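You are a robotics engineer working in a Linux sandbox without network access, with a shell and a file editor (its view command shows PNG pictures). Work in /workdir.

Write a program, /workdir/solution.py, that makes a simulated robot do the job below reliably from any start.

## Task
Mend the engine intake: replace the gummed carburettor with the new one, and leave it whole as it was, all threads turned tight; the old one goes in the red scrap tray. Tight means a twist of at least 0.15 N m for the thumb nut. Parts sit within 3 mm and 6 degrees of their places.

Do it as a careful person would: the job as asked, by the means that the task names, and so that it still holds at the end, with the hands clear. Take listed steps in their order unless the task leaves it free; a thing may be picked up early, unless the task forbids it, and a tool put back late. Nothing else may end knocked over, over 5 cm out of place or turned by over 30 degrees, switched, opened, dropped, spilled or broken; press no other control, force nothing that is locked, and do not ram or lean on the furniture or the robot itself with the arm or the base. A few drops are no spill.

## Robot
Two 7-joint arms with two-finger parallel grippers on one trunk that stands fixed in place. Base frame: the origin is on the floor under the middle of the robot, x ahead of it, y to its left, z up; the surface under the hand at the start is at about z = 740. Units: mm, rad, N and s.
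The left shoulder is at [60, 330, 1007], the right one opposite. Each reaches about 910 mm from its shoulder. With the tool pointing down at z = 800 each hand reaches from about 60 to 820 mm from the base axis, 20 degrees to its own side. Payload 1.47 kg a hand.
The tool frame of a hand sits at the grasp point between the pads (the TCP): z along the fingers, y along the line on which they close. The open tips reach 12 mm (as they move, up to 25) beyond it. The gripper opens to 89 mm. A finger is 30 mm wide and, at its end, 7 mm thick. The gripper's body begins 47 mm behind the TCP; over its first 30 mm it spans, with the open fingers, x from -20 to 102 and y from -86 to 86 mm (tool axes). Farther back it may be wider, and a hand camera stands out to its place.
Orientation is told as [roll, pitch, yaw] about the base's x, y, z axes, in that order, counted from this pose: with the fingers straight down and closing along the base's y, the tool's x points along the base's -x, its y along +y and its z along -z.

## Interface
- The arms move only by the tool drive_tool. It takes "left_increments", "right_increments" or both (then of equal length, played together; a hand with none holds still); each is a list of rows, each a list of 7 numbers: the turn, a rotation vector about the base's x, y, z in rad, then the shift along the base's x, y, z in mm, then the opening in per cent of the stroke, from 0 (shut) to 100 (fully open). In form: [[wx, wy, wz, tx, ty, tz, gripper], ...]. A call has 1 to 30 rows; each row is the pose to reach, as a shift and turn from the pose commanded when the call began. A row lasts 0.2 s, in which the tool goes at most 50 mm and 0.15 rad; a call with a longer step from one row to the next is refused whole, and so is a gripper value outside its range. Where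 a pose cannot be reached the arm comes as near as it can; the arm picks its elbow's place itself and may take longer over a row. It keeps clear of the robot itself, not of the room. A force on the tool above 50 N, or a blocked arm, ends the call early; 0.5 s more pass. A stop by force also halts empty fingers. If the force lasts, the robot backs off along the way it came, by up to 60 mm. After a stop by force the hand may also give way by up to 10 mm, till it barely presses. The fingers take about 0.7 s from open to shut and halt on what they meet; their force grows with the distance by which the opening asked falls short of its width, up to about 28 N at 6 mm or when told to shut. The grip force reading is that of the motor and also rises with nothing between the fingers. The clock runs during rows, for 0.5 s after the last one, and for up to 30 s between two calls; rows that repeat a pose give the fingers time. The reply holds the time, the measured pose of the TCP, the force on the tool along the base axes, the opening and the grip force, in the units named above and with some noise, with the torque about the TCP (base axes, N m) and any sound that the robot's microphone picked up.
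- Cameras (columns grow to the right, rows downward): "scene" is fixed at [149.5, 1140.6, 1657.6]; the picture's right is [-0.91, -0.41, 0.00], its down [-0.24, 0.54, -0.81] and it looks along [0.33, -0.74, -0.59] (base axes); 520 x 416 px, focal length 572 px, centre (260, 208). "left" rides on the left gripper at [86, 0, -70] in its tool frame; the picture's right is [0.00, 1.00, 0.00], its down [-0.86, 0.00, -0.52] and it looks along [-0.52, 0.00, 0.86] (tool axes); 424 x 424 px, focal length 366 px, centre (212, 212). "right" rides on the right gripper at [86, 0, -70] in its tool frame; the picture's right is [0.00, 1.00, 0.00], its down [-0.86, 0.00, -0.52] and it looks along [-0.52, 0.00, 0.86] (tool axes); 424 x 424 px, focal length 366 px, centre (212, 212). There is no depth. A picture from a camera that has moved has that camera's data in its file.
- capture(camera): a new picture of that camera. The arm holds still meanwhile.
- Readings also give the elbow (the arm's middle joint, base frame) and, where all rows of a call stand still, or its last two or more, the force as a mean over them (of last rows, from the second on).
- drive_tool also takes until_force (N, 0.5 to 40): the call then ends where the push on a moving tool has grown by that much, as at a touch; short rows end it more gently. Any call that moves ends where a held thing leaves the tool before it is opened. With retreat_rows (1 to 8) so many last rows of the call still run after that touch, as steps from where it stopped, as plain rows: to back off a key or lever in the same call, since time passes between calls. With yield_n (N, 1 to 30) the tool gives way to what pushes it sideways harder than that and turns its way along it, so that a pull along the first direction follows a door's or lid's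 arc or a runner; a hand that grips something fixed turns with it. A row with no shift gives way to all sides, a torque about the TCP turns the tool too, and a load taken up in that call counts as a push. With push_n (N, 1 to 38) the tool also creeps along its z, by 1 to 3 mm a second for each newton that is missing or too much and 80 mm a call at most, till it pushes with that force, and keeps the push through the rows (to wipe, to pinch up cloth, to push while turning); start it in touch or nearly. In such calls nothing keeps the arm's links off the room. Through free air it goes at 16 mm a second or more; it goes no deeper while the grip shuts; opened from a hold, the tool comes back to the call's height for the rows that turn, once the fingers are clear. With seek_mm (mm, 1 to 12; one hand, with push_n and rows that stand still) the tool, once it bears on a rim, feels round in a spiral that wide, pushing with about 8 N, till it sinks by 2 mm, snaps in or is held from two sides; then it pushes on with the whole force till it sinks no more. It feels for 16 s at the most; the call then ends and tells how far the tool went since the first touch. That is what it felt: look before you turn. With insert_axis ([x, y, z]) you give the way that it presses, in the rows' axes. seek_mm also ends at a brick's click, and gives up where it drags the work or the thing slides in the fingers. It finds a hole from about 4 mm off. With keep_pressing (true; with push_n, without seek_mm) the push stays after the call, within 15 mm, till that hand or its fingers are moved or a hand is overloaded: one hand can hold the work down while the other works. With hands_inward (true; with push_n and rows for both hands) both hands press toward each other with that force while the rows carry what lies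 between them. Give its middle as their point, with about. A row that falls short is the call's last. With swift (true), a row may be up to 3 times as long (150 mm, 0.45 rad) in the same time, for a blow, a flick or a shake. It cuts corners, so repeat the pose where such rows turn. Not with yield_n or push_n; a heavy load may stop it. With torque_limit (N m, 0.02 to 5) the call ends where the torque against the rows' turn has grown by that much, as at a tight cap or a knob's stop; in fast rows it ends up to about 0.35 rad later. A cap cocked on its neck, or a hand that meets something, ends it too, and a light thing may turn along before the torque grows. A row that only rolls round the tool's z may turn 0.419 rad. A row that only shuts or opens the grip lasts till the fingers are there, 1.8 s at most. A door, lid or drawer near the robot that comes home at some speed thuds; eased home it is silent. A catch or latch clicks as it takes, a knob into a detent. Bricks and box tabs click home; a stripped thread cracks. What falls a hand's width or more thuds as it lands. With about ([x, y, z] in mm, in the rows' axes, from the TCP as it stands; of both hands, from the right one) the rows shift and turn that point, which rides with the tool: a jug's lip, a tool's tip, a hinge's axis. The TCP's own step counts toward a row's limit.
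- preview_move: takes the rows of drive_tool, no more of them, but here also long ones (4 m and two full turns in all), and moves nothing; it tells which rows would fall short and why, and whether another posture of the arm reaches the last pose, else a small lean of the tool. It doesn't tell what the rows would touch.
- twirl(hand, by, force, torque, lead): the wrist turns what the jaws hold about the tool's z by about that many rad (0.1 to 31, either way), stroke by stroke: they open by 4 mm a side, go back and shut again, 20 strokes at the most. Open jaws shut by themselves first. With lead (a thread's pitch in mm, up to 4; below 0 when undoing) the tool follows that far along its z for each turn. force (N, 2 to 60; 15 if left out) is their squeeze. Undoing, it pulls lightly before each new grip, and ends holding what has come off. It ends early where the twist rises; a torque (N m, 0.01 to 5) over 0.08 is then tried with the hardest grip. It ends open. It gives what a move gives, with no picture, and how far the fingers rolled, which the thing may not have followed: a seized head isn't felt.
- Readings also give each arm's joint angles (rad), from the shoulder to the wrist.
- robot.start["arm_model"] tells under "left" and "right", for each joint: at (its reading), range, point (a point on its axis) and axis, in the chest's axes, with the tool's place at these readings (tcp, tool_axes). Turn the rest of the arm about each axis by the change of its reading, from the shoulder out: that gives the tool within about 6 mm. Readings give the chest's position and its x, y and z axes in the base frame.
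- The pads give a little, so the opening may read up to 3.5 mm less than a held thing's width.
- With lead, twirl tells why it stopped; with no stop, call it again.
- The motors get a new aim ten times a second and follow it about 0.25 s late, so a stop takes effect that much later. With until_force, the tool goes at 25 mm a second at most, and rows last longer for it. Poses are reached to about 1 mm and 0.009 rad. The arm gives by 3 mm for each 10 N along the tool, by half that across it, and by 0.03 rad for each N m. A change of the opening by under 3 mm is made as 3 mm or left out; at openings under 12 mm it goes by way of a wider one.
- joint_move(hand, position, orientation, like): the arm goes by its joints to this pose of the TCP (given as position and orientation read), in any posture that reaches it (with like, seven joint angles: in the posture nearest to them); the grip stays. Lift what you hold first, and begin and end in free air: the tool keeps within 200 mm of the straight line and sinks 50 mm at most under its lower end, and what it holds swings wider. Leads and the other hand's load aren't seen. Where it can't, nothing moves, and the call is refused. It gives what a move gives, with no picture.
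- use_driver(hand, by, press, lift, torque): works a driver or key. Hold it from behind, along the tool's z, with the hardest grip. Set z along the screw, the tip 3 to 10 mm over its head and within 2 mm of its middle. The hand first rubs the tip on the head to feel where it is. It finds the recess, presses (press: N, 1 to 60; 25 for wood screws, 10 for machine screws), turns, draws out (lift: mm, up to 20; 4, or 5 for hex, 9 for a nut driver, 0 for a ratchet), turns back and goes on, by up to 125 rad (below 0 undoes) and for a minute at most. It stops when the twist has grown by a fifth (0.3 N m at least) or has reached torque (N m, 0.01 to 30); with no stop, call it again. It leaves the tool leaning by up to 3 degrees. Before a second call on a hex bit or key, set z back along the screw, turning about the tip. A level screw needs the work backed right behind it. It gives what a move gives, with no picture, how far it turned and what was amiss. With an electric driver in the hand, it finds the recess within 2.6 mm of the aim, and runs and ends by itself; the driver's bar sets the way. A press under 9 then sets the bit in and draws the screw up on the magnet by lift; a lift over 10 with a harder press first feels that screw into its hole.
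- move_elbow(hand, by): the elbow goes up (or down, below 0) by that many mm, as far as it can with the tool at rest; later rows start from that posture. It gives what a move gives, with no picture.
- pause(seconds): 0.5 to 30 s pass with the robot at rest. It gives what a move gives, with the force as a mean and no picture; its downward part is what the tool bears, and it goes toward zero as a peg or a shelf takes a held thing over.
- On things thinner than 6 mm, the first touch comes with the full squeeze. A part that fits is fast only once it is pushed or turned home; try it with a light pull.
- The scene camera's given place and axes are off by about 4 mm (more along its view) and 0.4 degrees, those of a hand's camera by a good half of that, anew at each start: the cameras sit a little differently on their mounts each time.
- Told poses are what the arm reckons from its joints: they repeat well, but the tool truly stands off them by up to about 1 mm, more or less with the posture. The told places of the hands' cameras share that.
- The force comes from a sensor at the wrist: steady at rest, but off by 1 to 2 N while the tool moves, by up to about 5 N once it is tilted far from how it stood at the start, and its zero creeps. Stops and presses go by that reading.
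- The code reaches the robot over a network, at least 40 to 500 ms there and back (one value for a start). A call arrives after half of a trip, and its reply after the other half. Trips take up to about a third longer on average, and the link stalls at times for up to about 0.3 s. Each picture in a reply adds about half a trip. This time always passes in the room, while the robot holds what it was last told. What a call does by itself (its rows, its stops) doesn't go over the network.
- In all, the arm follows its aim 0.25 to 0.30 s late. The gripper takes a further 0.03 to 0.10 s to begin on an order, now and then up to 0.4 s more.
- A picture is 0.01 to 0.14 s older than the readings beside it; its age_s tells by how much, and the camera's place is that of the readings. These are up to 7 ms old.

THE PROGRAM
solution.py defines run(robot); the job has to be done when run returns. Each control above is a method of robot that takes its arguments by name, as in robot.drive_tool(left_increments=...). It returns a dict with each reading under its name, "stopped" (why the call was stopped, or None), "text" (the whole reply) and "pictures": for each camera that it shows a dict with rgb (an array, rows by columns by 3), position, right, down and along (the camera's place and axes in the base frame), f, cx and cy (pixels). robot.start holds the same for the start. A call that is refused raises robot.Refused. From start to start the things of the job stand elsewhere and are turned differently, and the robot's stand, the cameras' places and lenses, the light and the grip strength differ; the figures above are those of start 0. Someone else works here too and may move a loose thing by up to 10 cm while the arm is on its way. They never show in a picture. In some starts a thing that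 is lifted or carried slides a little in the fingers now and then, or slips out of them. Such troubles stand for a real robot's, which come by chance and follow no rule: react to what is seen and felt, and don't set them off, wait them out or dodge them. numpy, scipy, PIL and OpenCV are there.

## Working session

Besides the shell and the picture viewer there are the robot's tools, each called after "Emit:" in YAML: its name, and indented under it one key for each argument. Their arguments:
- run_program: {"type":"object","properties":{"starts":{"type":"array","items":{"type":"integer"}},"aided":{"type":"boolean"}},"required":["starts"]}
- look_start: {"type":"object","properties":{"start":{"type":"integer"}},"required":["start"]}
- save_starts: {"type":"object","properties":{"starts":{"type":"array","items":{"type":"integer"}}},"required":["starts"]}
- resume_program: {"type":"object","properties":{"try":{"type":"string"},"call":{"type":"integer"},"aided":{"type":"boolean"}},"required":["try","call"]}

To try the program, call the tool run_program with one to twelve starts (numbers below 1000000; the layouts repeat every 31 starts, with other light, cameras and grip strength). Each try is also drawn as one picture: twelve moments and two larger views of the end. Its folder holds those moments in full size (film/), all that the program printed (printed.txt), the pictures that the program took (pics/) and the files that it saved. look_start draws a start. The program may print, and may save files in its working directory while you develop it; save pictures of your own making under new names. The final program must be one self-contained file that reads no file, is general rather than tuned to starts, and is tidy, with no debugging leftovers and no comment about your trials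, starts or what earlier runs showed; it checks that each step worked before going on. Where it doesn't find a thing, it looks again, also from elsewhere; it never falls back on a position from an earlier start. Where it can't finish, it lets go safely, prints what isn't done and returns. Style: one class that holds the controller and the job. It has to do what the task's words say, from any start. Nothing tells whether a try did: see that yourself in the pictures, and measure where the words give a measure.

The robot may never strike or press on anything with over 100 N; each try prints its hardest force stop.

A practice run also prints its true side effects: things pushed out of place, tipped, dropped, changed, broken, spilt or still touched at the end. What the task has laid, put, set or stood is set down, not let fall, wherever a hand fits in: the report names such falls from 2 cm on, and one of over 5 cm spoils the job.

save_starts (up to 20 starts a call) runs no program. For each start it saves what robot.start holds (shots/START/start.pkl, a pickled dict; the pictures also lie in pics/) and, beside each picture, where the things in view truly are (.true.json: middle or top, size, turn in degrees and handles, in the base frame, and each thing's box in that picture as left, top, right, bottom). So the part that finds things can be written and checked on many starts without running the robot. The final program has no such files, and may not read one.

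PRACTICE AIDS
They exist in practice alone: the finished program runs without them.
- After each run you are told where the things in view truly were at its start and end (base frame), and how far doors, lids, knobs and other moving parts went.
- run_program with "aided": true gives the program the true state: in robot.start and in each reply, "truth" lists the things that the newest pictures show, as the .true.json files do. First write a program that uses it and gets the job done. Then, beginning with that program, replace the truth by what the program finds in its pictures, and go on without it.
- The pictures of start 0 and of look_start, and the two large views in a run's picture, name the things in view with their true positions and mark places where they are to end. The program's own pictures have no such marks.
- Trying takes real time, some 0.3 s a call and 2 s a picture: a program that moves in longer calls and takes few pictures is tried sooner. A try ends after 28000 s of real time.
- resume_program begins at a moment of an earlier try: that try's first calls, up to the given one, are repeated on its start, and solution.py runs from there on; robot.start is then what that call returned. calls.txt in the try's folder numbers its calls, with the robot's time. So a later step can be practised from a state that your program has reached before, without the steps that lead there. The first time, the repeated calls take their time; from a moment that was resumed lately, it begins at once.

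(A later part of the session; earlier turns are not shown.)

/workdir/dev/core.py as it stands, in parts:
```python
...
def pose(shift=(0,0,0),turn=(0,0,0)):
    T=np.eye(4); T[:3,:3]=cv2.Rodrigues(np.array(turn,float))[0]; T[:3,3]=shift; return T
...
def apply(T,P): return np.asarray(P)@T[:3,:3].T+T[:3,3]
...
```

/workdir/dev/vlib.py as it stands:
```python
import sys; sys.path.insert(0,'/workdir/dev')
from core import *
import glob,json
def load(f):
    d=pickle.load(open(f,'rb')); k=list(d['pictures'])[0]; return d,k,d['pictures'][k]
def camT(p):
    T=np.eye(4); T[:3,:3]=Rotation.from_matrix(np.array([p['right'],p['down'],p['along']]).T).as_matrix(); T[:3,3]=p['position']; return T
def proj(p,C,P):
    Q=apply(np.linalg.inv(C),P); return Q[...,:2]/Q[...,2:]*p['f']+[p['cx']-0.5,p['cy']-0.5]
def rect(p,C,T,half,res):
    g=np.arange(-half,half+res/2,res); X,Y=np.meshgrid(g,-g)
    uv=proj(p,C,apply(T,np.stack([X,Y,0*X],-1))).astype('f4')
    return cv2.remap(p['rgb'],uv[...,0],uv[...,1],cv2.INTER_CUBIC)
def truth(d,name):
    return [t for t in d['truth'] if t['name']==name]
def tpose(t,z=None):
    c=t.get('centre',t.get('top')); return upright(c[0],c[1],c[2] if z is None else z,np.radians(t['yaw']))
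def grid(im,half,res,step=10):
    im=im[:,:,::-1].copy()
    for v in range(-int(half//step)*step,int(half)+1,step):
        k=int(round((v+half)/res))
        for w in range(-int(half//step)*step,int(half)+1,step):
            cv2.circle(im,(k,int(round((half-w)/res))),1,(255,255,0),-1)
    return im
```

```bash
cd /workdir && cat >> dev/vlib.py <<'E'
def start_truth(s):
    T={}
    for c in ['scene','left','right']:
        for t in json.load(open(f'/workdir/shots/{s}/pics/000_{c}.true.json'))['things']: T.setdefault(t['name'],t)
    return T
E
python3 - <<'E'
import sys; sys.path.insert(0,'/workdir/dev')
from vlib import *
S={}
def add(k,p,P,r=0):
    uv=proj(p,camT(p),np.array(P,float).reshape(-1,3)); im=cv2.GaussianBlur(p['rgb'].astype('f4'),(0,0),0.8)
    for u,v in uv:
        if 2<u<im.shape[1]-2 and 2<v<im.shape[0]-2: S.setdefault(k,[]).append(im[int(v+.5),int(u+.5)])
for f in sorted(glob.glob('runs/013*/[ect]*.pkl'))+glob.glob('runs/004_start0/c*.pkl')+glob.glob('runs/009_start0/[ade]*.pkl')+glob.glob('runs/008_start0/c*.pkl'):
    d,k,p=load(f); n=f.split('/')[-1]
    if '013' in f and n[0]=='e':
        T=tpose(truth(d,'air cleaner cover')[0],910)
        add('cover',p,apply(T,[[0,20,0],[0,-20,0],[10,22,0],[-10,-22,0]]))
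        add('nut',p,apply(T,[[s*27+8*np.cos(a),8*np.sin(a),18] for s in(1,-1) for a in (0,1.57,3.14,4.7)]))
        add('nuthole',p,apply(T,[[s*27,0,18] for s in(1,-1)]))
    if n[0]=='t':
        T=tpose(truth(d,'red scrap tray')[0]); add('tray',p,apply(T,[[x,y,0] for x in(-40,0,40) for y in(-25,25)]))
        add('table',p,apply(T,[[x,y,0] for x in(-120,120) for y in(-100,100)]))
    if n[0]=='c' and '008' not in f or (n[0]=='e' and '009' in f):
        for t in truth(d,'new carburettor'):
            T=tpose(t)@pose((0,9,25)); add('flange',p,apply(T,[[17,0,0],[-17,0,0],[0,13.5,0],[0,-13.5,0]]))
            add('label',p,apply(T,[[-9,-33,-7],[9,-33,-7],[0,-29,-7],[0,-37,-7]])); add('bowl',p,apply(T,[[x,-24,-9] for x in(-8,0,8)]))
    if n[0] in 'ad' and '009' in f or '008' in f:
        for t in truth(d,'gummed carburettor'):
            T=tpose(t)@pose((0,9,25)); add('oldflange',p,apply(T,[[17,0,0],[-17,0,0],[0,13.5,0],[0,-13.5,0]]))
            add('oldlabel',p,apply(T,[[-9,-33,-7],[9,-33,-7],[0,-29,-7],[0,-37,-7]]))
for s in range(31):
    p=pickle.load(open(f'shots/{s}/start.pkl','rb'))['pictures']['scene']; t=start_truth(s)
    T=tpose(t['air cleaner cover'],910); add('s_cover',p,apply(T,[[0,20,0],[0,-20,0]])); add('s_nut',p,apply(T,[[27,0,15],[-27,0,15]]))
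    add('s_table',p,[[t['air cleaner cover']['centre'][0]+x,t['air cleaner cover']['centre'][1]+y,740] for x,y in((-100,-220),(150,220),(-150,-150))])
for k,v in S.items():
    v=np.array(v); s=v.sum(1)+1
    print('%-10s'%k,len(v),'val',np.percentile(s/3,[2,15,50,85,98]).round(),'r-g',np.percentile((v[:,0]-v[:,1])/s,[2,15,50,85,98]).round(2),'g-b',np.percentile((v[:,1]-v[:,2])/s,[2,15,50,85,98]).round(2))
E
```

```text
flange     73 val [142. 154. 208. 251. 255.] r-g [-0.01 -0.01 -0.01  0.    0.01] g-b [-0.01 -0.    0.01  0.01  0.02]
label      73 val [ 99. 112. 148. 208. 238.] r-g [-0.27 -0.21 -0.12 -0.04  0.02] g-b [0.02 0.06 0.13 0.2  0.23]
bowl       55 val [ 75. 103. 138. 234. 254.] r-g [-0.29 -0.15 -0.    0.05  0.06] g-b [-0.    0.    0.12  0.2   0.23]
cover      168 val [ 54.  71.  86. 115. 163.] r-g [0.16 0.24 0.47 0.52 0.56] g-b [-0.02 -0.01 -0.    0.01  0.02]
nut        331 val [ 29.  44.  55.  76. 103.] r-g [-0.02 -0.01  0.01  0.02  0.03] g-b [-0.01 -0.    0.01  0.03  0.04]
nuthole    84 val [ 2.  3.  6. 16. 73.] r-g [-0.11 -0.04  0.    0.05  0.16] g-b [-0.1  -0.01  0.02  0.07  0.14]
tray       72 val [ 63.  78. 103. 119. 129.] r-g [0.28 0.32 0.35 0.38 0.42] g-b [0.02 0.02 0.03 0.04 0.04]
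table      38 val [ 69.  81. 101. 124. 159.] r-g [-0.24 -0.23 -0.19 -0.13 -0.06] g-b [0.02 0.03 0.05 0.06 0.07]
oldflange  36 val [ 82.  94. 123. 145. 159.] r-g [0.03 0.05 0.06 0.08 0.1 ] g-b [0.06 0.07 0.09 0.11 0.13]
oldlabel   36 val [119. 134. 162. 200. 211.] r-g [0.09 0.11 0.2  0.35 0.38] g-b [0.   0.   0.02 0.02 0.03]
s_cover    62 val [ 41.  70.  89. 113. 127.] r-g [-0.02  0.11  0.39  0.52  0.57] g-b [-0.02 -0.01  0.    0.02  0.04]
s_nut      62 val [ 26.  47.  65.  88. 117.] r-g [-0.09 -0.    0.04  0.12  0.37] g-b [-0.01  0.    0.01  0.03  0.04]
s_table    90 val [ 29.  75.  93. 130. 180.] r-g [-0.24 -0.22 -0.19  0.    0.37] g-b [0.   0.02 0.04 0.06 0.07]
```

```bash
mkdir -p /workdir/dev/parts && cd /workdir && cat > dev/parts/a_geometry.py <<'E'
"""Replace the gummed carburettor of an engine intake with the new one.

Lengths are in mm and angles in rad; a pose is a 4 x 4 matrix. The frame of a part lies in the
middle of its top face, with x along the line of the studs, y to the back and z up.
"""
from itertools import product
from types import SimpleNamespace

import cv2
import numpy as np
from numpy.linalg import inv, norm
from scipy.spatial.transform import Rotation

# ------------------------------------------------------------------------------------ geometry

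DOWN = np.diag([-1.0, 1.0, -1.0, 1.0])  # the tool at yaw 0 with its fingers straight down


def pose(shift=(0, 0, 0), turn=(0, 0, 0)):
    matrix = np.eye(4)
    matrix[:3, :3] = cv2.Rodrigues(np.array(turn, float))[0]
    matrix[:3, 3] = shift
    return matrix


def upright(x=0, y=0, z=0, yaw=0):
    return pose((x, y, z), (0, 0, yaw))


def apply(matrix, points):
    return np.asarray(points, float) @ matrix[:3, :3].T + matrix[:3, 3]


def turn_of(matrix):
    return Rotation.from_matrix(matrix[:3, :3]).as_rotvec()


def yaw_of(matrix):
    return np.arctan2(matrix[1, 0] - matrix[0, 1], matrix[0, 0] + matrix[1, 1])


def wrap(angle):
    return (angle + np.pi) % (2 * np.pi) - np.pi


def raised(matrix, by):
    return upright(z=by) @ matrix


def apart(first, second):
    """The level distance between two poses."""
    return norm(first[:2, 3] - second[:2, 3])


E
cat > dev/parts/b_shapes.py <<'E'
# -------------------------------------------------------------------------------------- shapes

RED, TEAL, GREY, DARK, BROWN, GREEN = range(6)
STUDS = (-27.0, 27.0)


def circle(x, radius, y=0.0, corners=24):
    angles = np.arange(corners) * 2 * np.pi / corners
    return np.c_[x + radius * np.cos(angles), y + radius * np.sin(angles)]


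def hull(*outlines):
    return cv2.convexHull(np.vstack(outlines).astype(np.float32))[:, 0].astype(float)


def rim(outline, z, count, cap=1, wall=True):
    """Points along a level outline: place, direction, and the two faces that meet there."""
    closed = np.vstack([outline, outline[:1]])
    sides = np.diff(closed, axis=0)
    length = np.r_[0, np.cumsum(norm(sides, axis=1))]
    along = (np.arange(count) + 0.5) * length[-1] / count
    side = np.searchsorted(length, along) - 1
    way = sides[side] / norm(sides[side], axis=1)[:, None]
    points = np.zeros((count, 4, 3))
    points[:, 0, :2] = closed[side] + way * (along - length[side])[:, None]
    points[:, 0, 2] = z
    points[:, 1, :2] = way
    points[:, 2, 2] = cap
    points[:, 3, :2] = way[:, ::-1] * (wall, -wall)
    return points


def hole(x, radius, z, count):
    return rim(circle(x, radius), z, count, wall=False)


def spots(colour, xs, ys, z):
    return np.array([(x, y, z, colour) for x in xs for y in ys], float)


def shape(edges, colours, box, period):
    """What a part looks like: its edges, coloured spots, bounding box and period of symmetry."""
    return SimpleNamespace(edges=np.concatenate(edges), spots=np.vstack(colours),
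                           box=np.array(box, float), period=period)


def nut_edges(x, z):
    return [rim(circle(x, 12.3), z - 0.5, 28), rim(circle(x, 12.3), z - 12, 20, cap=-1),
            hole(x, 3.1, z, 20)]


def carburettor(metal, label):
    outline = hull(circle(0, 18), *(circle(x, 9) for x in STUDS))
    edges = [rim(outline, 0, 72), rim(outline, -5, 36, cap=-1), hole(0, 9.2, 0, 28)]
    edges += [hole(x, 3.7, 0, 14) for x in STUDS]
    colours = [spots(metal, (-17, 17), (-5, 5), 0), spots(metal, (0,), (-13.5, 13.5), 0),
               spots(label, (-8, 0, 8), (-29.5, -36), -7)]
    return shape(edges, colours, [(-36, -43, -50), (36, 25, 0)], 2 * np.pi)


OVAL = hull(*(circle(x, 29.5, corners=12) for x in STUDS))
COVER_EDGES = [rim(OVAL, 0, 96), rim(OVAL, -44, 48, cap=-1)]
COVER_SPOTS = spots(RED, (-40, -15, 15, 40), (-19, 19), 0)

NUT = shape(nut_edges(0, 0), [spots(DARK, (-6, 6), (-6, 6), 0), spots(DARK, (0,), (0,), 0)],
            [(-12.5, -12.5, -18), (12.5, 12.5, 0)], 0)
CLEANER = shape(COVER_EDGES + [hole(x, 3.5, 0, 16) for x in STUDS],
                [COVER_SPOTS], [(-56.5, -29.5, -44), (56.5, 29.5, 0)], np.pi)
INTAKE = shape(COVER_EDGES + nut_edges(STUDS[0], 18) + nut_edges(STUDS[1], 18),
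               [COVER_SPOTS, spots(DARK, (-31, -23, 23, 31), (-3, 3), 17)],
               [(-56.5, -29.5, -170), (56.5, 29.5, 18)], np.pi)
OLD_CARBURETTOR = carburettor(BROWN, RED)
NEW_CARBURETTOR = carburettor(GREY, GREEN)
TRAY_OUTLINE = hull(*(circle(x, 10, y) for x in (-65, 65) for y in (-50, 50)))
TRAY = shape([rim(TRAY_OUTLINE, 0, 96), rim(TRAY_OUTLINE, -35, 48, cap=-1)],
             [spots(RED, (-65, -30, 30, 65), (-50, 0, 50), -5)],
             [(-75, -60, -35), (75, 60, 0)], np.pi)

E
cat > dev/parts/c_vision.py <<'E'
# -------------------------------------------------------------------------------------- vision

WAYS = 8  # edge directions told apart in a search


def make_view(picture):
    """A picture with its camera, its colour classes and the strength and direction of its edges."""
    rgb = picture["rgb"].astype(np.float32)
    red, green, blue = cv2.GaussianBlur(rgb, (0, 0), 0.8).transpose(2, 0, 1)
    total = red + green + blue + 30
    warm, yellow = (red - green) / total, (green - blue) / total
    grey = (abs(warm) < 0.06) & (abs(yellow) < 0.045)
    colours = np.array([(warm > 0.07) & (yellow < 0.45 * warm),
                        (warm < -0.025) & (yellow > 0) & (yellow < 0.035 - 0.4 * warm),
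                        grey & (total > 240), grey & (total < 480),
                        (warm > 0.01) & (yellow > 0.03) & (yellow > 0.45 * warm),
                        (warm < -0.02) & (yellow > 0.035 - 0.4 * warm)], np.float32)
    tone = cv2.GaussianBlur(np.log(rgb + 40), (0, 0), 0.8)
    dx, dy = (cv2.Scharr(tone, -1, *order) / 32 for order in ((1, 0), (0, 1)))
    camera = np.eye(4)
    axes = np.array([picture[name] for name in ("right", "down", "along")]).T
    camera[:3, :3] = Rotation.from_matrix(axes).as_matrix()
    camera[:3, 3] = picture["position"]
    return SimpleNamespace(pose=camera, f=picture["f"], colours=colours,
                           centre=np.array([picture["cx"], picture["cy"]]) - 0.5,
                           slope=np.dstack([(dx * dx).sum(2), (dx * dy).sum(2), (dy * dy).sum(2)]))


def pixels(view, points):
    """Where points, given in the camera's frame, show in the picture."""
    return points[..., :2] / np.maximum(points[..., 2:], 1) * view.f + view.centre


def in_picture(view, at):
    return ((at > 1) & (at < np.array(view.slope.shape[1::-1]) - 2)).all(-1)


def read_layers(view, layers, layer, at, outside):
    inside = in_picture(view, at)
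    column, row = np.moveaxis((at * inside[..., None] + 0.5).astype(int), -1, 0)
    return np.where(inside, layers[layer, row, column], outside)


def edge_strength(slope, across):
    """How strong an edge is that is crossed in the given direction, from 0 to 1."""
    xx, xy, yy = np.moveaxis(slope, -1, 0)
    x, y = across[..., 0], across[..., 1]
    square = np.maximum(xx * x * x + 2 * xy * x * y + yy * y * y, 0)
    square = square * (square / (xx + yy + 1e-9)) ** 3
    return square / (square + 0.04 ** 2)


def project_edges(view, edges, turn, shift):
    """Pixels and crossing directions of edge points, and which of them face the camera."""
    place, way, cap, wall = np.moveaxis(edges @ turn.T, 1, 0)
    place = place + shift[..., None, :]
    at = pixels(view, place)
    way = pixels(view, place + 0.1 * way) - at
    across = way[..., ::-1] * (1, -1) / (norm(way, axis=-1, keepdims=True) + 1e-9)
    facing = np.minimum((place * cap).sum(-1), (place * wall).sum(-1)) < 0
    return at, across, facing


def colour_match(view, form, turn, shift):
    at = pixels(view, form.spots[:, :3] @ turn.T + shift[..., None, :])
    return read_layers(view, view.colours, form.spots[:, 3].astype(int), at, 0.5).mean(-1)


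def nearest_edges(view, form, seen, reach):
    """For a part at a pose in the camera's frame: the picture's edge next to each of its own."""
    at, across, facing = project_edges(view, form.edges, seen[:3, :3], seen[:3, 3])
    facing &= in_picture(view, at)
    steps = np.arange(-2.5 * reach - 0.5, 2.5 * reach + 0.6, 0.5)
    line = (at[:, None] + across[:, None] * steps[:, None]).astype(np.float32)
    strength = edge_strength(cv2.remap(view.slope, line, None, cv2.INTER_CUBIC), across[:, None])
    sharp = np.sqrt(strength / (1 - strength + 1e-9))
    before, here, after = sharp[:, :-2], sharp[:, 1:-1], sharp[:, 2:]
    offset = steps[1:-1] + 0.25 * (after - before) / np.maximum(2 * here - before - after, 1e-6)
    peak = (here >= before) & (here > after)
    weight = peak * strength[:, 1:-1] * np.exp(-0.5 * np.minimum((offset / reach) ** 2, 50))
    best = np.arange(len(at)), weight.argmax(1)
    target = at + across * (offset * peak)[best][:, None]
    return target, across, weight[best] * facing, facing


def fit(form, views, model, spread, reach):
    """Adjust parameters, each expected within its spread, till a part's edges meet the pictures'.

    model(parameters) gives the part's pose in the frame of each view's camera. Returns the
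    parameters and the share of the edges that were found.
    """
    spread = np.array(spread, float)
    values = np.zeros(len(spread))
    for width in np.r_[np.geomspace(max(reach, 1), 1, 7), 1, 1]:
        matches = [nearest_edges(view, form, seen, width)
                   for view, seen in zip(views, model(values * spread))]

        def misfit(trial):
            errors = [trial * 0.7 * width]
            for view, seen, match in zip(views, model(trial * spread), matches):
                target, across, weight, _ = match
                off = pixels(view, apply(seen, form.edges[:, 0])) - target
                errors.append((off * across).sum(1) * np.sqrt(weight))
            return np.concatenate(errors)

        now = misfit(values)
        slopes = np.array([misfit(values + step) - now for step in np.eye(len(values)) * 1e-3])
        values = values - np.linalg.lstsq(slopes.T * 1e3, now, rcond=None)[0]
    found = sum(match[2].sum() for match in matches)
    return values * spread, found / max(sum(match[3].sum() for match in matches), 50)


def recognise(view, form, turns, places, spread, keep=4):
    """The best pose of a part among all the given turns and places, refined, and its score.

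    The spread tells how far the refinement may go: three shifts and three turns in the base frame.
    """
    to_camera = inv(view.pose)
    shifts = apply(to_camera, places)
    shifts = shifts[in_picture(view, pixels(view, shifts)) & (shifts[:, 2] > 20)]
    if not len(shifts):
        return None, 0.0
    turns = [(to_camera @ turn)[:3, :3] for turn in turns]
    colour = np.array([colour_match(view, form, turn, shifts) for turn in turns])
    likely = colour >= max(colour.max() - 0.3, 0.3)
    if not likely.any():
        return None, 0.0
    slack = max(grid_step(form) * view.f / np.median(shifts[likely.any(0), 2]), 2)
    angles = np.arange(WAYS) * np.pi / WAYS
    layers = np.array([cv2.dilate(edge_strength(view.slope, across).astype(np.float32),
                                  np.ones((int(slack / 1.5) * 2 + 1,) * 2))
                       for across in np.c_[np.cos(angles), np.sin(angles)]])
    layers -= 0.6 * layers.mean(0)
    score = np.full(colour.shape, -1.0)
    for index, turn in enumerate(turns):
        chosen = np.flatnonzero(likely[index])
        at, across, facing = project_edges(view, form.edges[::2], turn, shifts[chosen])
        way = np.round(np.arctan2(across[..., 1], across[..., 0]) * WAYS / np.pi).astype(int) % WAYS
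        edges = (read_layers(view, layers, way, at, 0.15) * facing).sum(1)
        score[index, chosen] = edges / np.maximum(facing.sum(1), 1) + 0.4 * colour[index, chosen]
    best = None, 0.0
    for _ in range(keep):
        index, place = np.unravel_index(score.argmax(), score.shape)
        if score[index, place] < 0:
            break
        alike = [np.trace(turn.T @ turns[index]) > 2.75 for turn in turns]
        score[np.ix_(alike, norm(shifts - shifts[place], axis=1) < 2.5 * grid_step(form))] = -1
        seen = np.eye(4)
        seen[:3, :3], seen[:3, 3] = turns[index], shifts[place]
        found = refine(view, form, view.pose @ seen, spread, slack)
        best = max(best, found, key=lambda candidate: candidate[1])
    return best


def refine(view, form, guess, spread, reach):
    """A part's pose near a guess, and a score from 0 to 1 for its edges and colours."""
    def moved(by):
        result = pose(turn=by[3:]) @ guess
        result[:3, 3] = guess[:3, 3] + by[:3]
        return result

    to_camera = inv(view.pose)
    by, edges = fit(form, [view], lambda values: [to_camera @ moved(values)], spread, reach)
    seen = to_camera @ moved(by)
    return moved(by), edges * (0.4 + 0.6 * colour_match(view, form, seen[:3, :3], seen[:3, 3]))


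def grid_step(form):
    return 1.2 + 0.07 * form.box[1, 0]


def find_standing(view, form, top, middle, radius, play=1.0):
    """Look for an upright part whose top is at a height, within a radius of a point."""
    steps = np.arange(-radius, radius + 1, grid_step(form))
    x, y = np.meshgrid(steps, steps)
    places = np.c_[x.ravel() + middle[0], y.ravel() + middle[1], np.full(x.size, top)]
    at = pixels(view, apply(inv(view.pose), places))
    places = places[read_layers(view, cv2.erode(view.colours[TEAL], None)[None], 0, at, 1) == 0]
    yaws = np.arange(0, form.period + 1e-3, np.pi / 18)[1 if form.period else 0:]
    spread = (20, 20, play, 1e-6, 1e-6, 0.3 if form.period else 1e-6)
    return recognise(view, form, [upright(yaw=yaw) for yaw in yaws], places, spread)


E
cat > dev/t1.py <<'E'
import sys,time; sys.path.insert(0,'/workdir/dev')
import vlib; from vlib import load,truth,tpose,start_truth,glob,pickle
exec(''.join(open('/workdir/dev/parts/'+f).read() for f in ['a_geometry.py','b_shapes.py','c_vision.py']))
def draw(p,v,form,T,sc=2,txt=''):
    im=cv2.resize(p['rgb'][:,:,::-1],None,fx=sc,fy=sc,interpolation=cv2.INTER_CUBIC)
    if T is not None:
        seen=inv(v.pose)@T
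        tg,ac,w,fc=nearest_edges(v,form,seen,1)
        at=pixels(v,apply(seen,form.edges[:,0]))
        for a,ww,f in zip(at,w,fc):
            if f: cv2.circle(im,tuple(((a+0.5)*sc).astype(int)),1,(0,255,255) if ww>0.4 else (255,0,255),-1)
        for a in pixels(v,apply(seen,form.spots[:,:3])): cv2.circle(im,tuple(((a+0.5)*sc).astype(int)),1,(255,128,0),-1)
    cv2.putText(im,txt,(5,18),0,0.6,(255,0,255),2)
    return im
def sheet(ims,cols,out='view/a.png'):
    H=max(i.shape[0] for i in ims);W=max(i.shape[1] for i in ims)
    ims=[np.pad(i,((0,H-i.shape[0]),(0,W-i.shape[1]),(0,0))) for i in ims]
    while len(ims)%cols: ims.append(np.zeros_like(ims[0]))
    cv2.imwrite(out,np.vstack([np.hstack(ims[i:i+cols]) for i in range(0,len(ims),cols)]))
def err(T,G,period):
    if T is None: return 'none'
    dy=yaw_of(T)-yaw_of(G); dy=(dy+period/2)%period-period/2 if period else 0
    return '%6.1f %6.1f %5.1f %6.1f'%(*(T[:3,3]-G[:3,3]),np.degrees(dy))
if __name__=='__main__':
  for s in range(31):
    p=pickle.load(open(f'shots/{s}/start.pkl','rb'))['pictures']['scene']; t=start_truth(s); v=make_view(p); o='%2d'%s
    for form,G in ((INTAKE,tpose(t['air cleaner cover'],910)),(TRAY,tpose(t['red scrap tray'],775)),(NEW_CARBURETTOR,tpose(t['new carburettor'])@pose((0,9,25)))):
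        t0=time.time(); T,sc=find_standing(v,form,G[2,3],(600,0),650); o+=' | %s  %.2f %.1fs'%(err(T,G,form.period),sc,time.time()-t0)
    print(o)
E
python3 dev/t1.py
```

```text
 ** On entry to DLASCL parameter number  4 had an illegal value
 ** On entry to DLASCL parameter number  4 had an illegal value<string>:208: RuntimeWarning: invalid value encountered in sqrt
Traceback (most recent call last):
  File "/workdir/dev/t1.py", line 28, in <module>
    t0=time.time(); T,sc=find_standing(v,form,G[2,3],(600,0),650); o+=' | %s  %.2f %.1fs'%(err(T,G,form.period),sc,time.time()-t0)
                         ~~~~~~~~~~~~~^^^^^^^^^^^^^^^^^^^^^^^^^^^
  File "<string>", line 313, in find_standing
  File "<string>", line 282, in recognise
  File "<string>", line 295, in refine
  File "<string>", line 240, in fit
numpy.linalg.LinAlgError: SVD did not converge in Linear Least Squares
```

```bash
cd /workdir && python3 - <<'E'
s=open('dev/parts/c_vision.py').read()
s=s.replace('''    square = square * (square / (xx + yy + 1e-9)) ** 3
''','''    square = square * (square / np.maximum(xx + yy, square + 1e-9)) ** 3
''')
open('dev/parts/c_vision.py','w').write(s)
E
python3 dev/t1.py
```

```text
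 0 |    5.9    4.5   0.1    0.3  0.74 1.1s |    3.3    5.2  -1.3    0.2  0.74 0.4s |    4.7    3.8  -0.1   -1.0  0.85 2.1s
 1 |  -16.2    2.6  -0.6    0.1  0.71 0.7s |  -22.0    3.4  -1.3    1.5  0.72 0.3s |  210.3  565.3  -0.2  129.6  0.46 2.2s
 2 |    1.6    0.5   1.6    0.0  0.83 0.6s |    1.3    1.0  -1.1    0.4  0.79 0.3s |    0.8    0.4  -0.0    0.4  0.83 1.5s
 3 |   -8.2    2.8   0.6    0.2  0.81 0.6s |   -8.4    7.3  -0.9   -0.1  0.71 0.3s |   -9.2    3.6  -0.1   -0.2  0.73 1.5s
 4 |   -2.8    4.5  -0.1   -0.6  0.75 0.6s |   -6.2    8.5  -0.7   -0.2  0.77 0.3s |  475.4  -42.6  -0.0   94.2  0.60 2.4s
 5 |   -3.0    1.5   1.1   -0.3  0.79 0.7s |   -3.4    4.7  -1.6   -0.1  0.80 0.3s |   -3.4    3.3  -0.1   -0.4  0.88 1.5s
 6 |   -7.2   -3.2  -0.4    0.1  0.81 0.7s |  124.5 -219.9   0.2  -73.1  0.28 0.4s |  521.2   57.2  -0.1   -6.0  0.56 2.3s
 7 |    6.5    1.9   0.5   -0.6  0.89 0.4s |   11.5  -10.6  -0.9    1.4  0.44 0.2s |    9.5    2.8  -0.1   -0.5  0.92 1.2s
 8 |    5.7   11.4   0.1   -0.5  0.69 0.7s |    1.8   11.5  -0.3    3.0  0.62 0.3s |    7.2   11.9   0.0    0.8  0.84 2.0s
 9 |   -7.5    2.8   0.4    0.4  0.82 0.6s |  -10.7    5.5  -1.0   -0.2  0.72 0.3s |   -7.9    2.2   0.0 -165.9  0.44 1.6s
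10 |    4.3    7.3   0.9    0.1  0.76 0.5s |    6.6   13.4  -0.3    1.5  0.66 0.3s |  253.3  562.5  -0.2  -61.9  0.49 1.6s
11 |    5.0    1.8   0.3   -0.1  0.82 0.5s |    4.3    1.5  -1.4    1.5  0.75 0.2s |    5.6    0.9  -0.1   -0.7  0.83 1.2s
12 |  -11.2    2.9   0.1    0.2  0.81 0.6s |  -33.8 -315.7  -0.1   38.4  0.28 0.3s |  249.0  554.6  -0.1   46.3  0.35 1.5s
13 |   -1.6   -7.4  -0.8   -0.4  0.72 0.5s |   -1.9  -11.6  -1.6    0.6  0.69 0.2s |  305.3  590.5  -0.2  -84.3  0.30 1.2s
14 |   11.5    0.7   0.3   -0.3  0.75 0.9s |    9.1    4.6  -1.1    1.5  0.76 0.4s |   11.8    3.1   0.0    0.3  0.87 2.5s
15 |   -8.1    4.4  -0.6   -0.1  0.74 0.9s |  -10.5    1.0  -1.4   -1.1  0.68 0.4s |   -7.8    3.7  -0.1   -0.6  0.85 2.7s
16 |   -3.9   -2.1  -0.4   -0.5  0.70 0.6s |   -3.3    3.0  -1.1   -0.5  0.80 0.3s |   -2.4   -2.0  -0.1    0.5  0.81 1.4s
17 |    4.0    7.5   0.4   -0.7  0.80 0.5s |    4.7   16.5  -0.7   -0.2  0.86 0.3s |    4.6    8.6  -0.0    1.0  0.83 1.8s
18 |    9.6   -7.3   1.5   -0.2  0.80 0.6s |   10.6   -7.6  -0.4    0.1  0.78 0.3s |   10.3   -6.1  -0.1   -0.3  0.94 1.9s
19 |  -10.7    0.1   0.2   -0.1  0.79 0.7s |  -22.4  -33.0  -0.2   -1.1  0.38 0.3s |  392.5   52.3  -0.1   38.6  0.61 2.0s
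20 |   -8.3    2.9  -1.3    0.1  0.78 0.6s |   -2.3  -17.0  -0.1   -0.8  0.45 0.3s |  -10.6    1.4  -0.2   -0.2  0.80 1.6s
21 |    9.3    0.2   1.3    0.4  0.87 0.4s |    7.1   -0.1  -1.6    0.9  0.80 0.2s |    9.4   -0.7  -0.2    0.0  0.94 1.2s
22 |    7.6   -4.6   0.6   -0.3  0.85 0.5s |    9.3   -7.4   0.6   -0.0  0.72 0.3s |   10.1   -3.1  -0.0   -0.8  0.84 1.9s
23 |   -3.8    5.9  -0.2   -0.1  0.70 0.8s |   -5.6    4.8  -1.6   -0.8  0.72 0.4s |   -4.3    4.6  -0.0    0.3  0.83 2.3s
24 |    1.7   -1.7  -0.8   -0.3  0.83 0.3s |    2.3   -5.1  -1.4    0.4  0.70 0.2s |    1.3   -3.8  -0.3    0.1  0.76 0.9s
25 |   -2.2   -0.5   0.1    0.8  0.73 0.5s |   -5.7    3.4  -0.7    1.0  0.65 0.2s |   -2.7    0.5  -0.1   -2.3  0.72 1.3s
26 |    0.1    8.2  -0.4   -0.1  0.83 0.7s |    2.3    5.4   0.1    0.7  0.73 0.3s |    1.7    7.4  -0.4   -0.1  0.87 1.7s
27 |   -2.1  -11.9  -1.3   -0.2  0.68 0.6s |   -5.5  -17.7  -1.3   -0.7  0.74 0.3s |  304.6 -352.7  -0.1   12.6  0.36 9.0s
28 |   -1.0   11.4  -0.0    0.1  0.81 1.1s |   -2.0   11.3  -2.2   -0.2  0.73 0.5s |   -0.6   10.8  -0.2   -0.2  0.83 2.5s
29 |   -9.7    0.7  -0.1    0.7  0.69 0.7s |  -10.1    0.4  -1.2   -0.8  0.75 0.4s |   42.5  528.7  -0.3  -45.0  0.26 1.9s
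30 |   20.8   14.0   0.8    0.2  0.75 0.8s |   23.6   20.6  -0.1    1.4  0.66 0.3s |   23.1   15.9   0.1   -0.5  0.75 2.1s
```

```bash
cd /workdir && cat > dev/t2.py <<'E'
import sys; sys.path.insert(0,'/workdir/dev')
from t1 import *
ims=[]
for s in (3,6,10,18,22,29):
    V=[];print('start',s)
    for i in range(7):
        try: d,k,p=load(f'runs/013_start{s}/e{i}.pkl')
        except FileNotFoundError: continue
        G=tpose(truth(d,'air cleaner cover')[0],910); v=make_view(p); t0=time.time()
        T,sc=find_standing(v,INTAKE,910,G[:2,3]+[11,7],50,3); print('   ',i,err(T,G,np.pi),'%.2f %.1fs'%(sc,time.time()-t0)); V.append(v)
        if s in(6,22) and i in(1,2,5): ims.append(draw(p,v,INTAKE,T,1.5))
        if i==1: T1=T
    for use in ([1,2,3],[0,1,2,3],[1,2,3,5,6]):
      for zs in (1e-3,5):
        W=[V[i] for i in use if i<len(V)]; T0=T1.copy(); T0[2,3]=910
        model=lambda x:[inv(v.pose@pose(x[4:7],x[7:10]))@T0@upright(*x[:4]) for v in W]
        t0=time.time();x,sc=fit(INTAKE,W,model,[5,5,zs,0.05,2,2,2,.004,.004,.004],6)
        T=T0@upright(*x[:4]); fix=pose(x[4:7],x[7:10]); res=[]
        for v in V:
            u=SimpleNamespace(**vars(v)); u.pose=v.pose@fix
            R,_=refine(u,INTAKE,T,(5,5,1e-6,1e-6,1e-6,.1),2); res.append(np.round(R[:2,3]-T[:2,3],2))
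        print(use,err(T,G,np.pi),'%.2f'%sc,np.round(x[4:7],2),np.round(x[7:]*1000,1),'%.1fs'%(time.time()-t0),*res)
sheet(ims,3)
E
python3 dev/t2.py
```

```text
start 3
    0   -1.0   -0.2   0.4    0.1 0.83 0.1s
    1   -1.1   -0.6   0.3    0.0 0.79 0.1s
    2   -0.5   -1.1   0.7    0.1 0.78 0.1s
    3   -0.6   -1.1  -0.2   -0.1 0.81 0.1s
    4   -0.2   -1.2  -0.4   -0.1 0.78 0.1s
    5   -0.1   -1.4  -0.3   -0.2 0.72 0.1s
    6   -1.2   -0.7   0.5   -0.0 0.73 0.1s
[1, 2, 3]   -0.8   -0.8   0.0   -0.1 0.78 [-0.53  0.2   0.05] [2.2 1.3 1.9] 0.1s [-0.18  0.38] [-0.04  0.12] [ 0.15 -0.08] [-0.08 -0.05] [0.18 0.11] [ 0.16 -0.19] [0.14 0.22]
[1, 2, 3]   -0.8   -0.8   0.0   -0.1 0.78 [-0.53  0.22  0.03] [2.2 1.3 1.9] 0.1s [-0.18  0.38] [-0.04  0.11] [ 0.15 -0.08] [-0.08 -0.05] [0.18 0.11] [ 0.16 -0.19] [0.14 0.22]
[0, 1, 2, 3]   -0.8   -0.7  -0.0    0.0 0.79 [-0.08  0.32  0.11] [ 2.8 -1.4 -0.3] 0.1s [-0.05  0.13] [0.03 0.06] [ 0.16 -0.07] [-0.12 -0.13] [0.21 0.03] [ 0.32 -0.27] [0.03 0.2 ]
[0, 1, 2, 3]   -0.8   -0.7  -0.5    0.0 0.79 [-0.08  0.06  0.55] [ 2.8 -1.4 -0.3] 0.1s [-0.05  0.13] [0.03 0.06] [ 0.16 -0.07] [-0.12 -0.13] [0.21 0.03] [ 0.33 -0.27] [0.03 0.2 ]
[1, 2, 3, 5, 6]   -0.8   -0.8   0.0   -0.5 0.75 [-0.17 -0.48  0.09] [-1.6 -0.9  7.5] 0.1s [-0.06  0.52] [-0.04  0.13] [ 0.14 -0.08] [-0.09 -0.04] [0.01 0.14] [-0.05  0.  ] [0.01 0.  ]
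[1, 2, 3, 5, 6]   -0.8   -0.8   0.5   -0.5 0.75 [-0.17 -0.24 -0.3 ] [-1.6 -0.8  7.5] 0.1s [-0.06  0.52] [-0.04  0.13] [ 0.14 -0.08] [-0.09 -0.04] [0.01 0.14] [-0.04  0.01] [0.01 0.  ]
start 6
    0    0.3    0.5   1.4    0.1 0.85 0.1s
    1    0.3    0.4   1.5    0.1 0.86 0.1s
    2   -0.2    1.1   1.1    0.2 0.77 0.1s
    3    0.7    1.3   1.4    0.1 0.86 0.1s
    4    0.7    1.1   1.3    0.2 0.86 0.1s
    5    0.4    0.8   0.7    0.1 0.77 0.1s
    6    0.4    0.7   1.2    0.0 0.76 0.1s
[1, 2, 3]    0.5    0.9   0.0    0.1 0.86 [-0.31 -0.37  0.79] [4.2 2.8 1.8] 0.1s [-0.49  0.32] [-0.  0.] [-0.   -0.01] [0. 0.] [ 0.07 -0.28] [-0.08 -0.52] [0.02 0.25]
[1, 2, 3]    0.5    0.9   0.8    0.1 0.86 [-0.31  0.02  0.14] [4.2 2.8 1.8] 0.1s [-0.49  0.32] [-0.  0.] [-0.   -0.01] [0. 0.] [ 0.07 -0.28] [-0.08 -0.52] [0.02 0.25]
[0, 1, 2, 3]    0.4    0.9   0.0    0.1 0.84 [-0.35 -0.96  0.96] [0.5 3.  2.1] 0.2s [-0.22  0.14] [ 0.07 -0.14] [-0.02 -0.05] [0.08 0.07] [ 0.15 -0.25] [ 0.02 -0.79] [0.06 0.37]
[0, 1, 2, 3]    0.4    0.9   1.0    0.1 0.84 [-0.35 -0.45  0.1 ] [0.5 3.  2.1] 0.1s [-0.22  0.14] [ 0.07 -0.14] [-0.02 -0.05] [0.07 0.07] [ 0.15 -0.25] [ 0.02 -0.79] [0.06 0.37]
[1, 2, 3, 5, 6]    0.4    0.8   0.0    0.1 0.80 [-0.45  0.38  0.6 ] [7.9 3.6 2.4] 0.1s [-0.48  0.52] [0.04 0.03] [-0.06  0.07] [0.02 0.18] [ 0.09 -0.06] [-0.02 -0.16] [ 0.   -0.03]
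[1, 2, 3, 5, 6]    0.4    0.8   0.5    0.1 0.80 [-0.45  0.63  0.2 ] [7.9 3.6 2.4] 0.1s [-0.48  0.52] [0.04 0.03] [-0.06  0.07] [0.02 0.18] [ 0.1  -0.06] [-0.02 -0.16] [ 0.   -0.03]
start 10
    0   -2.9   -0.3   3.6    0.2 0.80 0.1s
    1   -3.0    2.2   3.6    0.2 0.82 0.1s
    2    0.7    2.3   3.3    0.3 0.75 0.1s
    3    1.0   -1.0   3.3    0.2 0.83 0.1s
    4    1.3   -1.2   3.3    0.2 0.88 0.1s
    5    1.3   -1.4   3.0    0.3 0.74 0.1s
    6   -2.7    2.7   3.6    0.3 0.74 0.1s
[1, 2, 3]   -0.9    0.5   0.0    0.2 0.83 [1.82 1.24 3.44] [9.2 0.8 0.2] 0.1s [0.25 0.16] [-0.07 -0.02] [ 0.09 -0.07] [-0.03  0.1 ] [0.36 0.04] [0.31 0.14] [ 0.11 -0.13]
[1, 2, 3]   -0.9    0.5   1.8    0.2 0.83 [1.82 2.17 1.89] [9.1 0.8 0.3] 0.1s [0.25 0.15] [-0.07 -0.02] [ 0.1  -0.07] [-0.03  0.1 ] [0.35 0.04] [0.31 0.14] [ 0.11 -0.12]
[0, 1, 2, 3]   -0.9    0.5   0.0    0.2 0.83 [2.37 1.5  3.46] [10.8 -2.4 -1.9] 0.1s [0.05 0.04] [-0.11 -0.03] [ 0.1  -0.06] [-0.03  0.07] [0.29 0.03] [0.1  0.21] [ 0.28 -0.21]
[0, 1, 2, 3]   -0.9    0.5   2.1    0.2 0.83 [2.36 2.58 1.68] [10.8 -2.3 -1.8] 0.1s [0.05 0.03] [-0.11 -0.02] [ 0.1  -0.06] [-0.03  0.07] [0.29 0.04] [0.1  0.21] [ 0.28 -0.21]
[1, 2, 3, 5, 6]   -0.9    0.5   0.0   -0.2 0.80 [2.67 0.9  3.5 ] [ 7.2 -4.3  5.7] 0.1s [0.26 0.06] [-0.08 -0.01] [ 0.1  -0.07] [-0.04  0.09] [ 0.12 -0.  ] [ 0.01 -0.  ] [ 0.   -0.01]
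[1, 2, 3, 5, 6]   -0.9    0.5   2.0   -0.2 0.80 [2.68 1.94 1.78] [ 7.2 -4.4  5.7] 0.1s [0.25 0.05] [-0.08 -0.01] [ 0.1  -0.08] [-0.04  0.09] [ 0.12 -0.  ] [ 0.01 -0.  ] [ 0.01 -0.01]
start 18
    0    2.0    0.8   0.5   -0.1 0.82 0.1s
    1    0.3   -1.4  -1.3    0.0 0.84 0.1s
    2   -2.4    0.5  -1.5   -0.1 0.79 0.1s
    3   -0.7    3.1  -1.7   -0.0 0.84 0.1s
    4   -1.4    3.5  -1.5    0.0 0.81 0.1s
    5   -1.1    2.4  -2.4   -0.0 0.74 0.1s
    6    0.3   -1.4  -1.5   -0.1 0.74 0.1s
[1, 2, 3]   -0.2    0.8  -0.0   -0.0 0.84 [-0.62 -0.65 -2.5 ] [2.8 0.8 0.3] 0.1s [0.72 0.51] [ 0.05 -0.07] [0.01 0.13] [-0.05 -0.05] [-0.75  0.5 ] [-0.3  -0.74] [-0.07 -0.1 ]
[1, 2, 3]   -0.2    0.8  -1.9   -0.0 0.84 [-0.61 -1.63 -0.88] [2.8 0.8 0.3] 0.1s [0.72 0.51] [ 0.05 -0.06] [0.01 0.13] [-0.05 -0.05] [-0.75  0.5 ] [-0.31 -0.74] [-0.06 -0.1 ]
[0, 1, 2, 3]   -0.1    0.9  -0.0    0.0 0.79 [ 0.6  -0.   -2.36] [ 6.8 -6.2 -3.6] 0.2s [0.24 0.26] [-0.1  -0.09] [0.01 0.17] [-0.05 -0.19] [-0.88  0.43] [-0.84 -0.56] [ 0.24 -0.32]
[0, 1, 2, 3]   -0.1    0.9  -1.5    0.0 0.79 [ 0.6  -0.77 -1.09] [ 6.9 -6.2 -3.6] 0.2s [0.24 0.26] [-0.1  -0.09] [0.01 0.17] [-0.05 -0.19] [-0.88  0.43] [-0.85 -0.56] [ 0.24 -0.32]
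[1, 2, 3, 5, 6]   -0.2    0.6  -0.0    0.2 0.75 [-1.42  0.11 -2.63] [ 6.5  5.5 -2.9] 0.2s [0.78 0.83] [0.11 0.07] [-0.03  0.3 ] [-0.03  0.22] [-0.56  0.84] [-0.04 -0.24] [-0.   -0.23]
[1, 2, 3, 5, 6]   -0.2    0.6  -1.3    0.2 0.75 [-1.42 -0.54 -1.55] [ 6.5  5.6 -2.9] 0.2s [0.79 0.83] [0.11 0.08] [-0.03  0.3 ] [-0.03  0.22] [-0.56  0.84] [-0.04 -0.24] [-0.   -0.23]
start 22
    0   -1.2   -0.4  -0.4    0.1 0.83 0.1s
    1   -0.3   -0.9  -0.6   -0.0 0.82 0.1s
    2    0.6    0.1  -0.0    0.0 0.82 0.1s
    3    0.0    1.6  -0.1    0.0 0.81 0.1s
    4    0.3    1.9   0.1   -0.0 0.78 0.1s
    5    0.2    1.8   0.2   -0.1 0.73 0.1s
    6   -0.3   -1.1  -0.4   -0.0 0.73 0.1s
[1, 2, 3]   -0.3    0.2  -0.0   -0.0 0.77 [-0.15  2.11  0.37] [6.  0.  0.8] 0.1s [-0.26 -0.31] [ 0.13 -0.23] [-0.3   0.02] [0.16 0.19] [0.38 0.31] [ 0.28 -0.2 ] [0.15 0.13]
[1, 2, 3]   -0.3    0.2  -1.2   -0.0 0.77 [-0.15  1.51  1.36] [6.  0.  0.8] 0.1s [-0.26 -0.32] [ 0.13 -0.22] [-0.3   0.01] [0.16 0.19] [0.38 0.31] [ 0.27 -0.2 ] [0.15 0.12]
[0, 1, 2, 3]   -0.3    0.2  -0.0   -0.0 0.78 [-0.48  1.53  0.38] [2.4 1.8 2.5] 0.1s [-0.1  -0.07] [ 0.17 -0.15] [-0.32  0.03] [0.21 0.15] [0.37 0.28] [ 0.17 -0.14] [ 0.31 -0.02]
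[0, 1, 2, 3]   -0.3    0.2  -0.3   -0.0 0.78 [-0.48  1.39  0.61] [2.4 1.8 2.5] 0.1s [-0.1  -0.07] [ 0.17 -0.15] [-0.32  0.03] [0.21 0.15] [0.37 0.28] [ 0.17 -0.14] [ 0.32 -0.02]
[1, 2, 3, 5, 6]   -0.3    0.2  -0.0   -0.5 0.75 [0.28 1.58 0.42] [ 3.1 -2.7  7.5] 0.1s [-0.19 -0.16] [ 0.11 -0.19] [-0.31  0.04] [0.16 0.22] [0.16 0.36] [ 0.01 -0.05] [ 0.   -0.02]
[1, 2, 3, 5, 6]   -0.3    0.2  -0.7   -0.5 0.75 [0.29 1.19 1.06] [ 3.1 -2.7  7.6] 0.1s [-0.19 -0.16] [ 0.11 -0.19] [-0.31  0.03] [0.16 0.22] [0.16 0.36] [ 0.01 -0.05] [ 0.   -0.02]
start 29
    0    1.1    0.6  -2.0   -0.2 0.87 0.1s
    1    2.3   -0.8  -2.0    0.0 0.86 0.1s
    2    0.7   -2.6  -2.5   -0.2 0.84 0.1s
    3   -0.9   -1.0  -2.6   -0.1 0.87 0.1s
    4   -0.8   -1.1  -2.2   -0.1 0.82 0.1s
    5   -0.6   -0.7  -2.2   -0.0 0.73 0.1s
    6   -0.1   -2.2  -2.3   -0.4 0.60 0.2s
[1, 2, 3]    0.7   -1.0  -0.0   -0.1 0.85 [-1.3   0.94 -1.94] [-2.  -1.7 -0.6] 0.1s [-0.3  0. ] [ 0.02 -0.01] [-0.02  0.05] [-0.   -0.02] [ 0.1  -0.01] [0.16 0.36] [-0.42  0.32]
[1, 2, 3]    0.7   -1.0  -1.9   -0.1 0.85 [-1.3  -0.03 -0.32] [-1.9 -1.7 -0.6] 0.1s [-0.3   0.02] [ 0.02 -0.  ] [-0.02  0.05] [-0.   -0.02] [ 0.1 -0. ] [0.16 0.36] [-0.49  0.29]
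[0, 1, 2, 3]    0.7   -1.0  -0.0   -0.1 0.85 [-1.5   0.68 -1.84] [-3.6 -0.5 -0.2] 0.2s [-0.11  0.  ] [ 0.09 -0.06] [-0.01  0.01] [0.02 0.04] [0.15 0.04] [0.26 0.34] [-0.3   0.37]
[0, 1, 2, 3]    0.7   -1.0  -2.0   -0.1 0.85 [-1.48 -0.37 -0.1 ] [-3.6 -0.6 -0.3] 0.2s [-0.11  0.01] [ 0.09 -0.06] [-0.01  0.01] [0.02 0.04] [0.15 0.04] [0.26 0.33] [-0.37  0.33]
[1, 2, 3, 5, 6]    0.7   -0.9  -0.0   -0.1 0.80 [-0.85  0.2  -1.99] [-6.  -4.1 -2.1] 0.2s [-0.25 -0.22] [ 0.03 -0.03] [0.02 0.  ] [-0.01 -0.11] [ 0.05 -0.16] [-0.    0.02] [-0.05  0.05]
[1, 2, 3, 5, 6]    0.7   -1.0  -0.8   -0.0 0.80 [-0.87 -0.24 -1.29] [-6.1 -4.  -2.5] 0.2s [-0.25 -0.21] [ 0.03 -0.02] [0.02 0.01] [-0.01 -0.1 ] [ 0.06 -0.16] [-0.    0.03] [-0.06  0.04]
```

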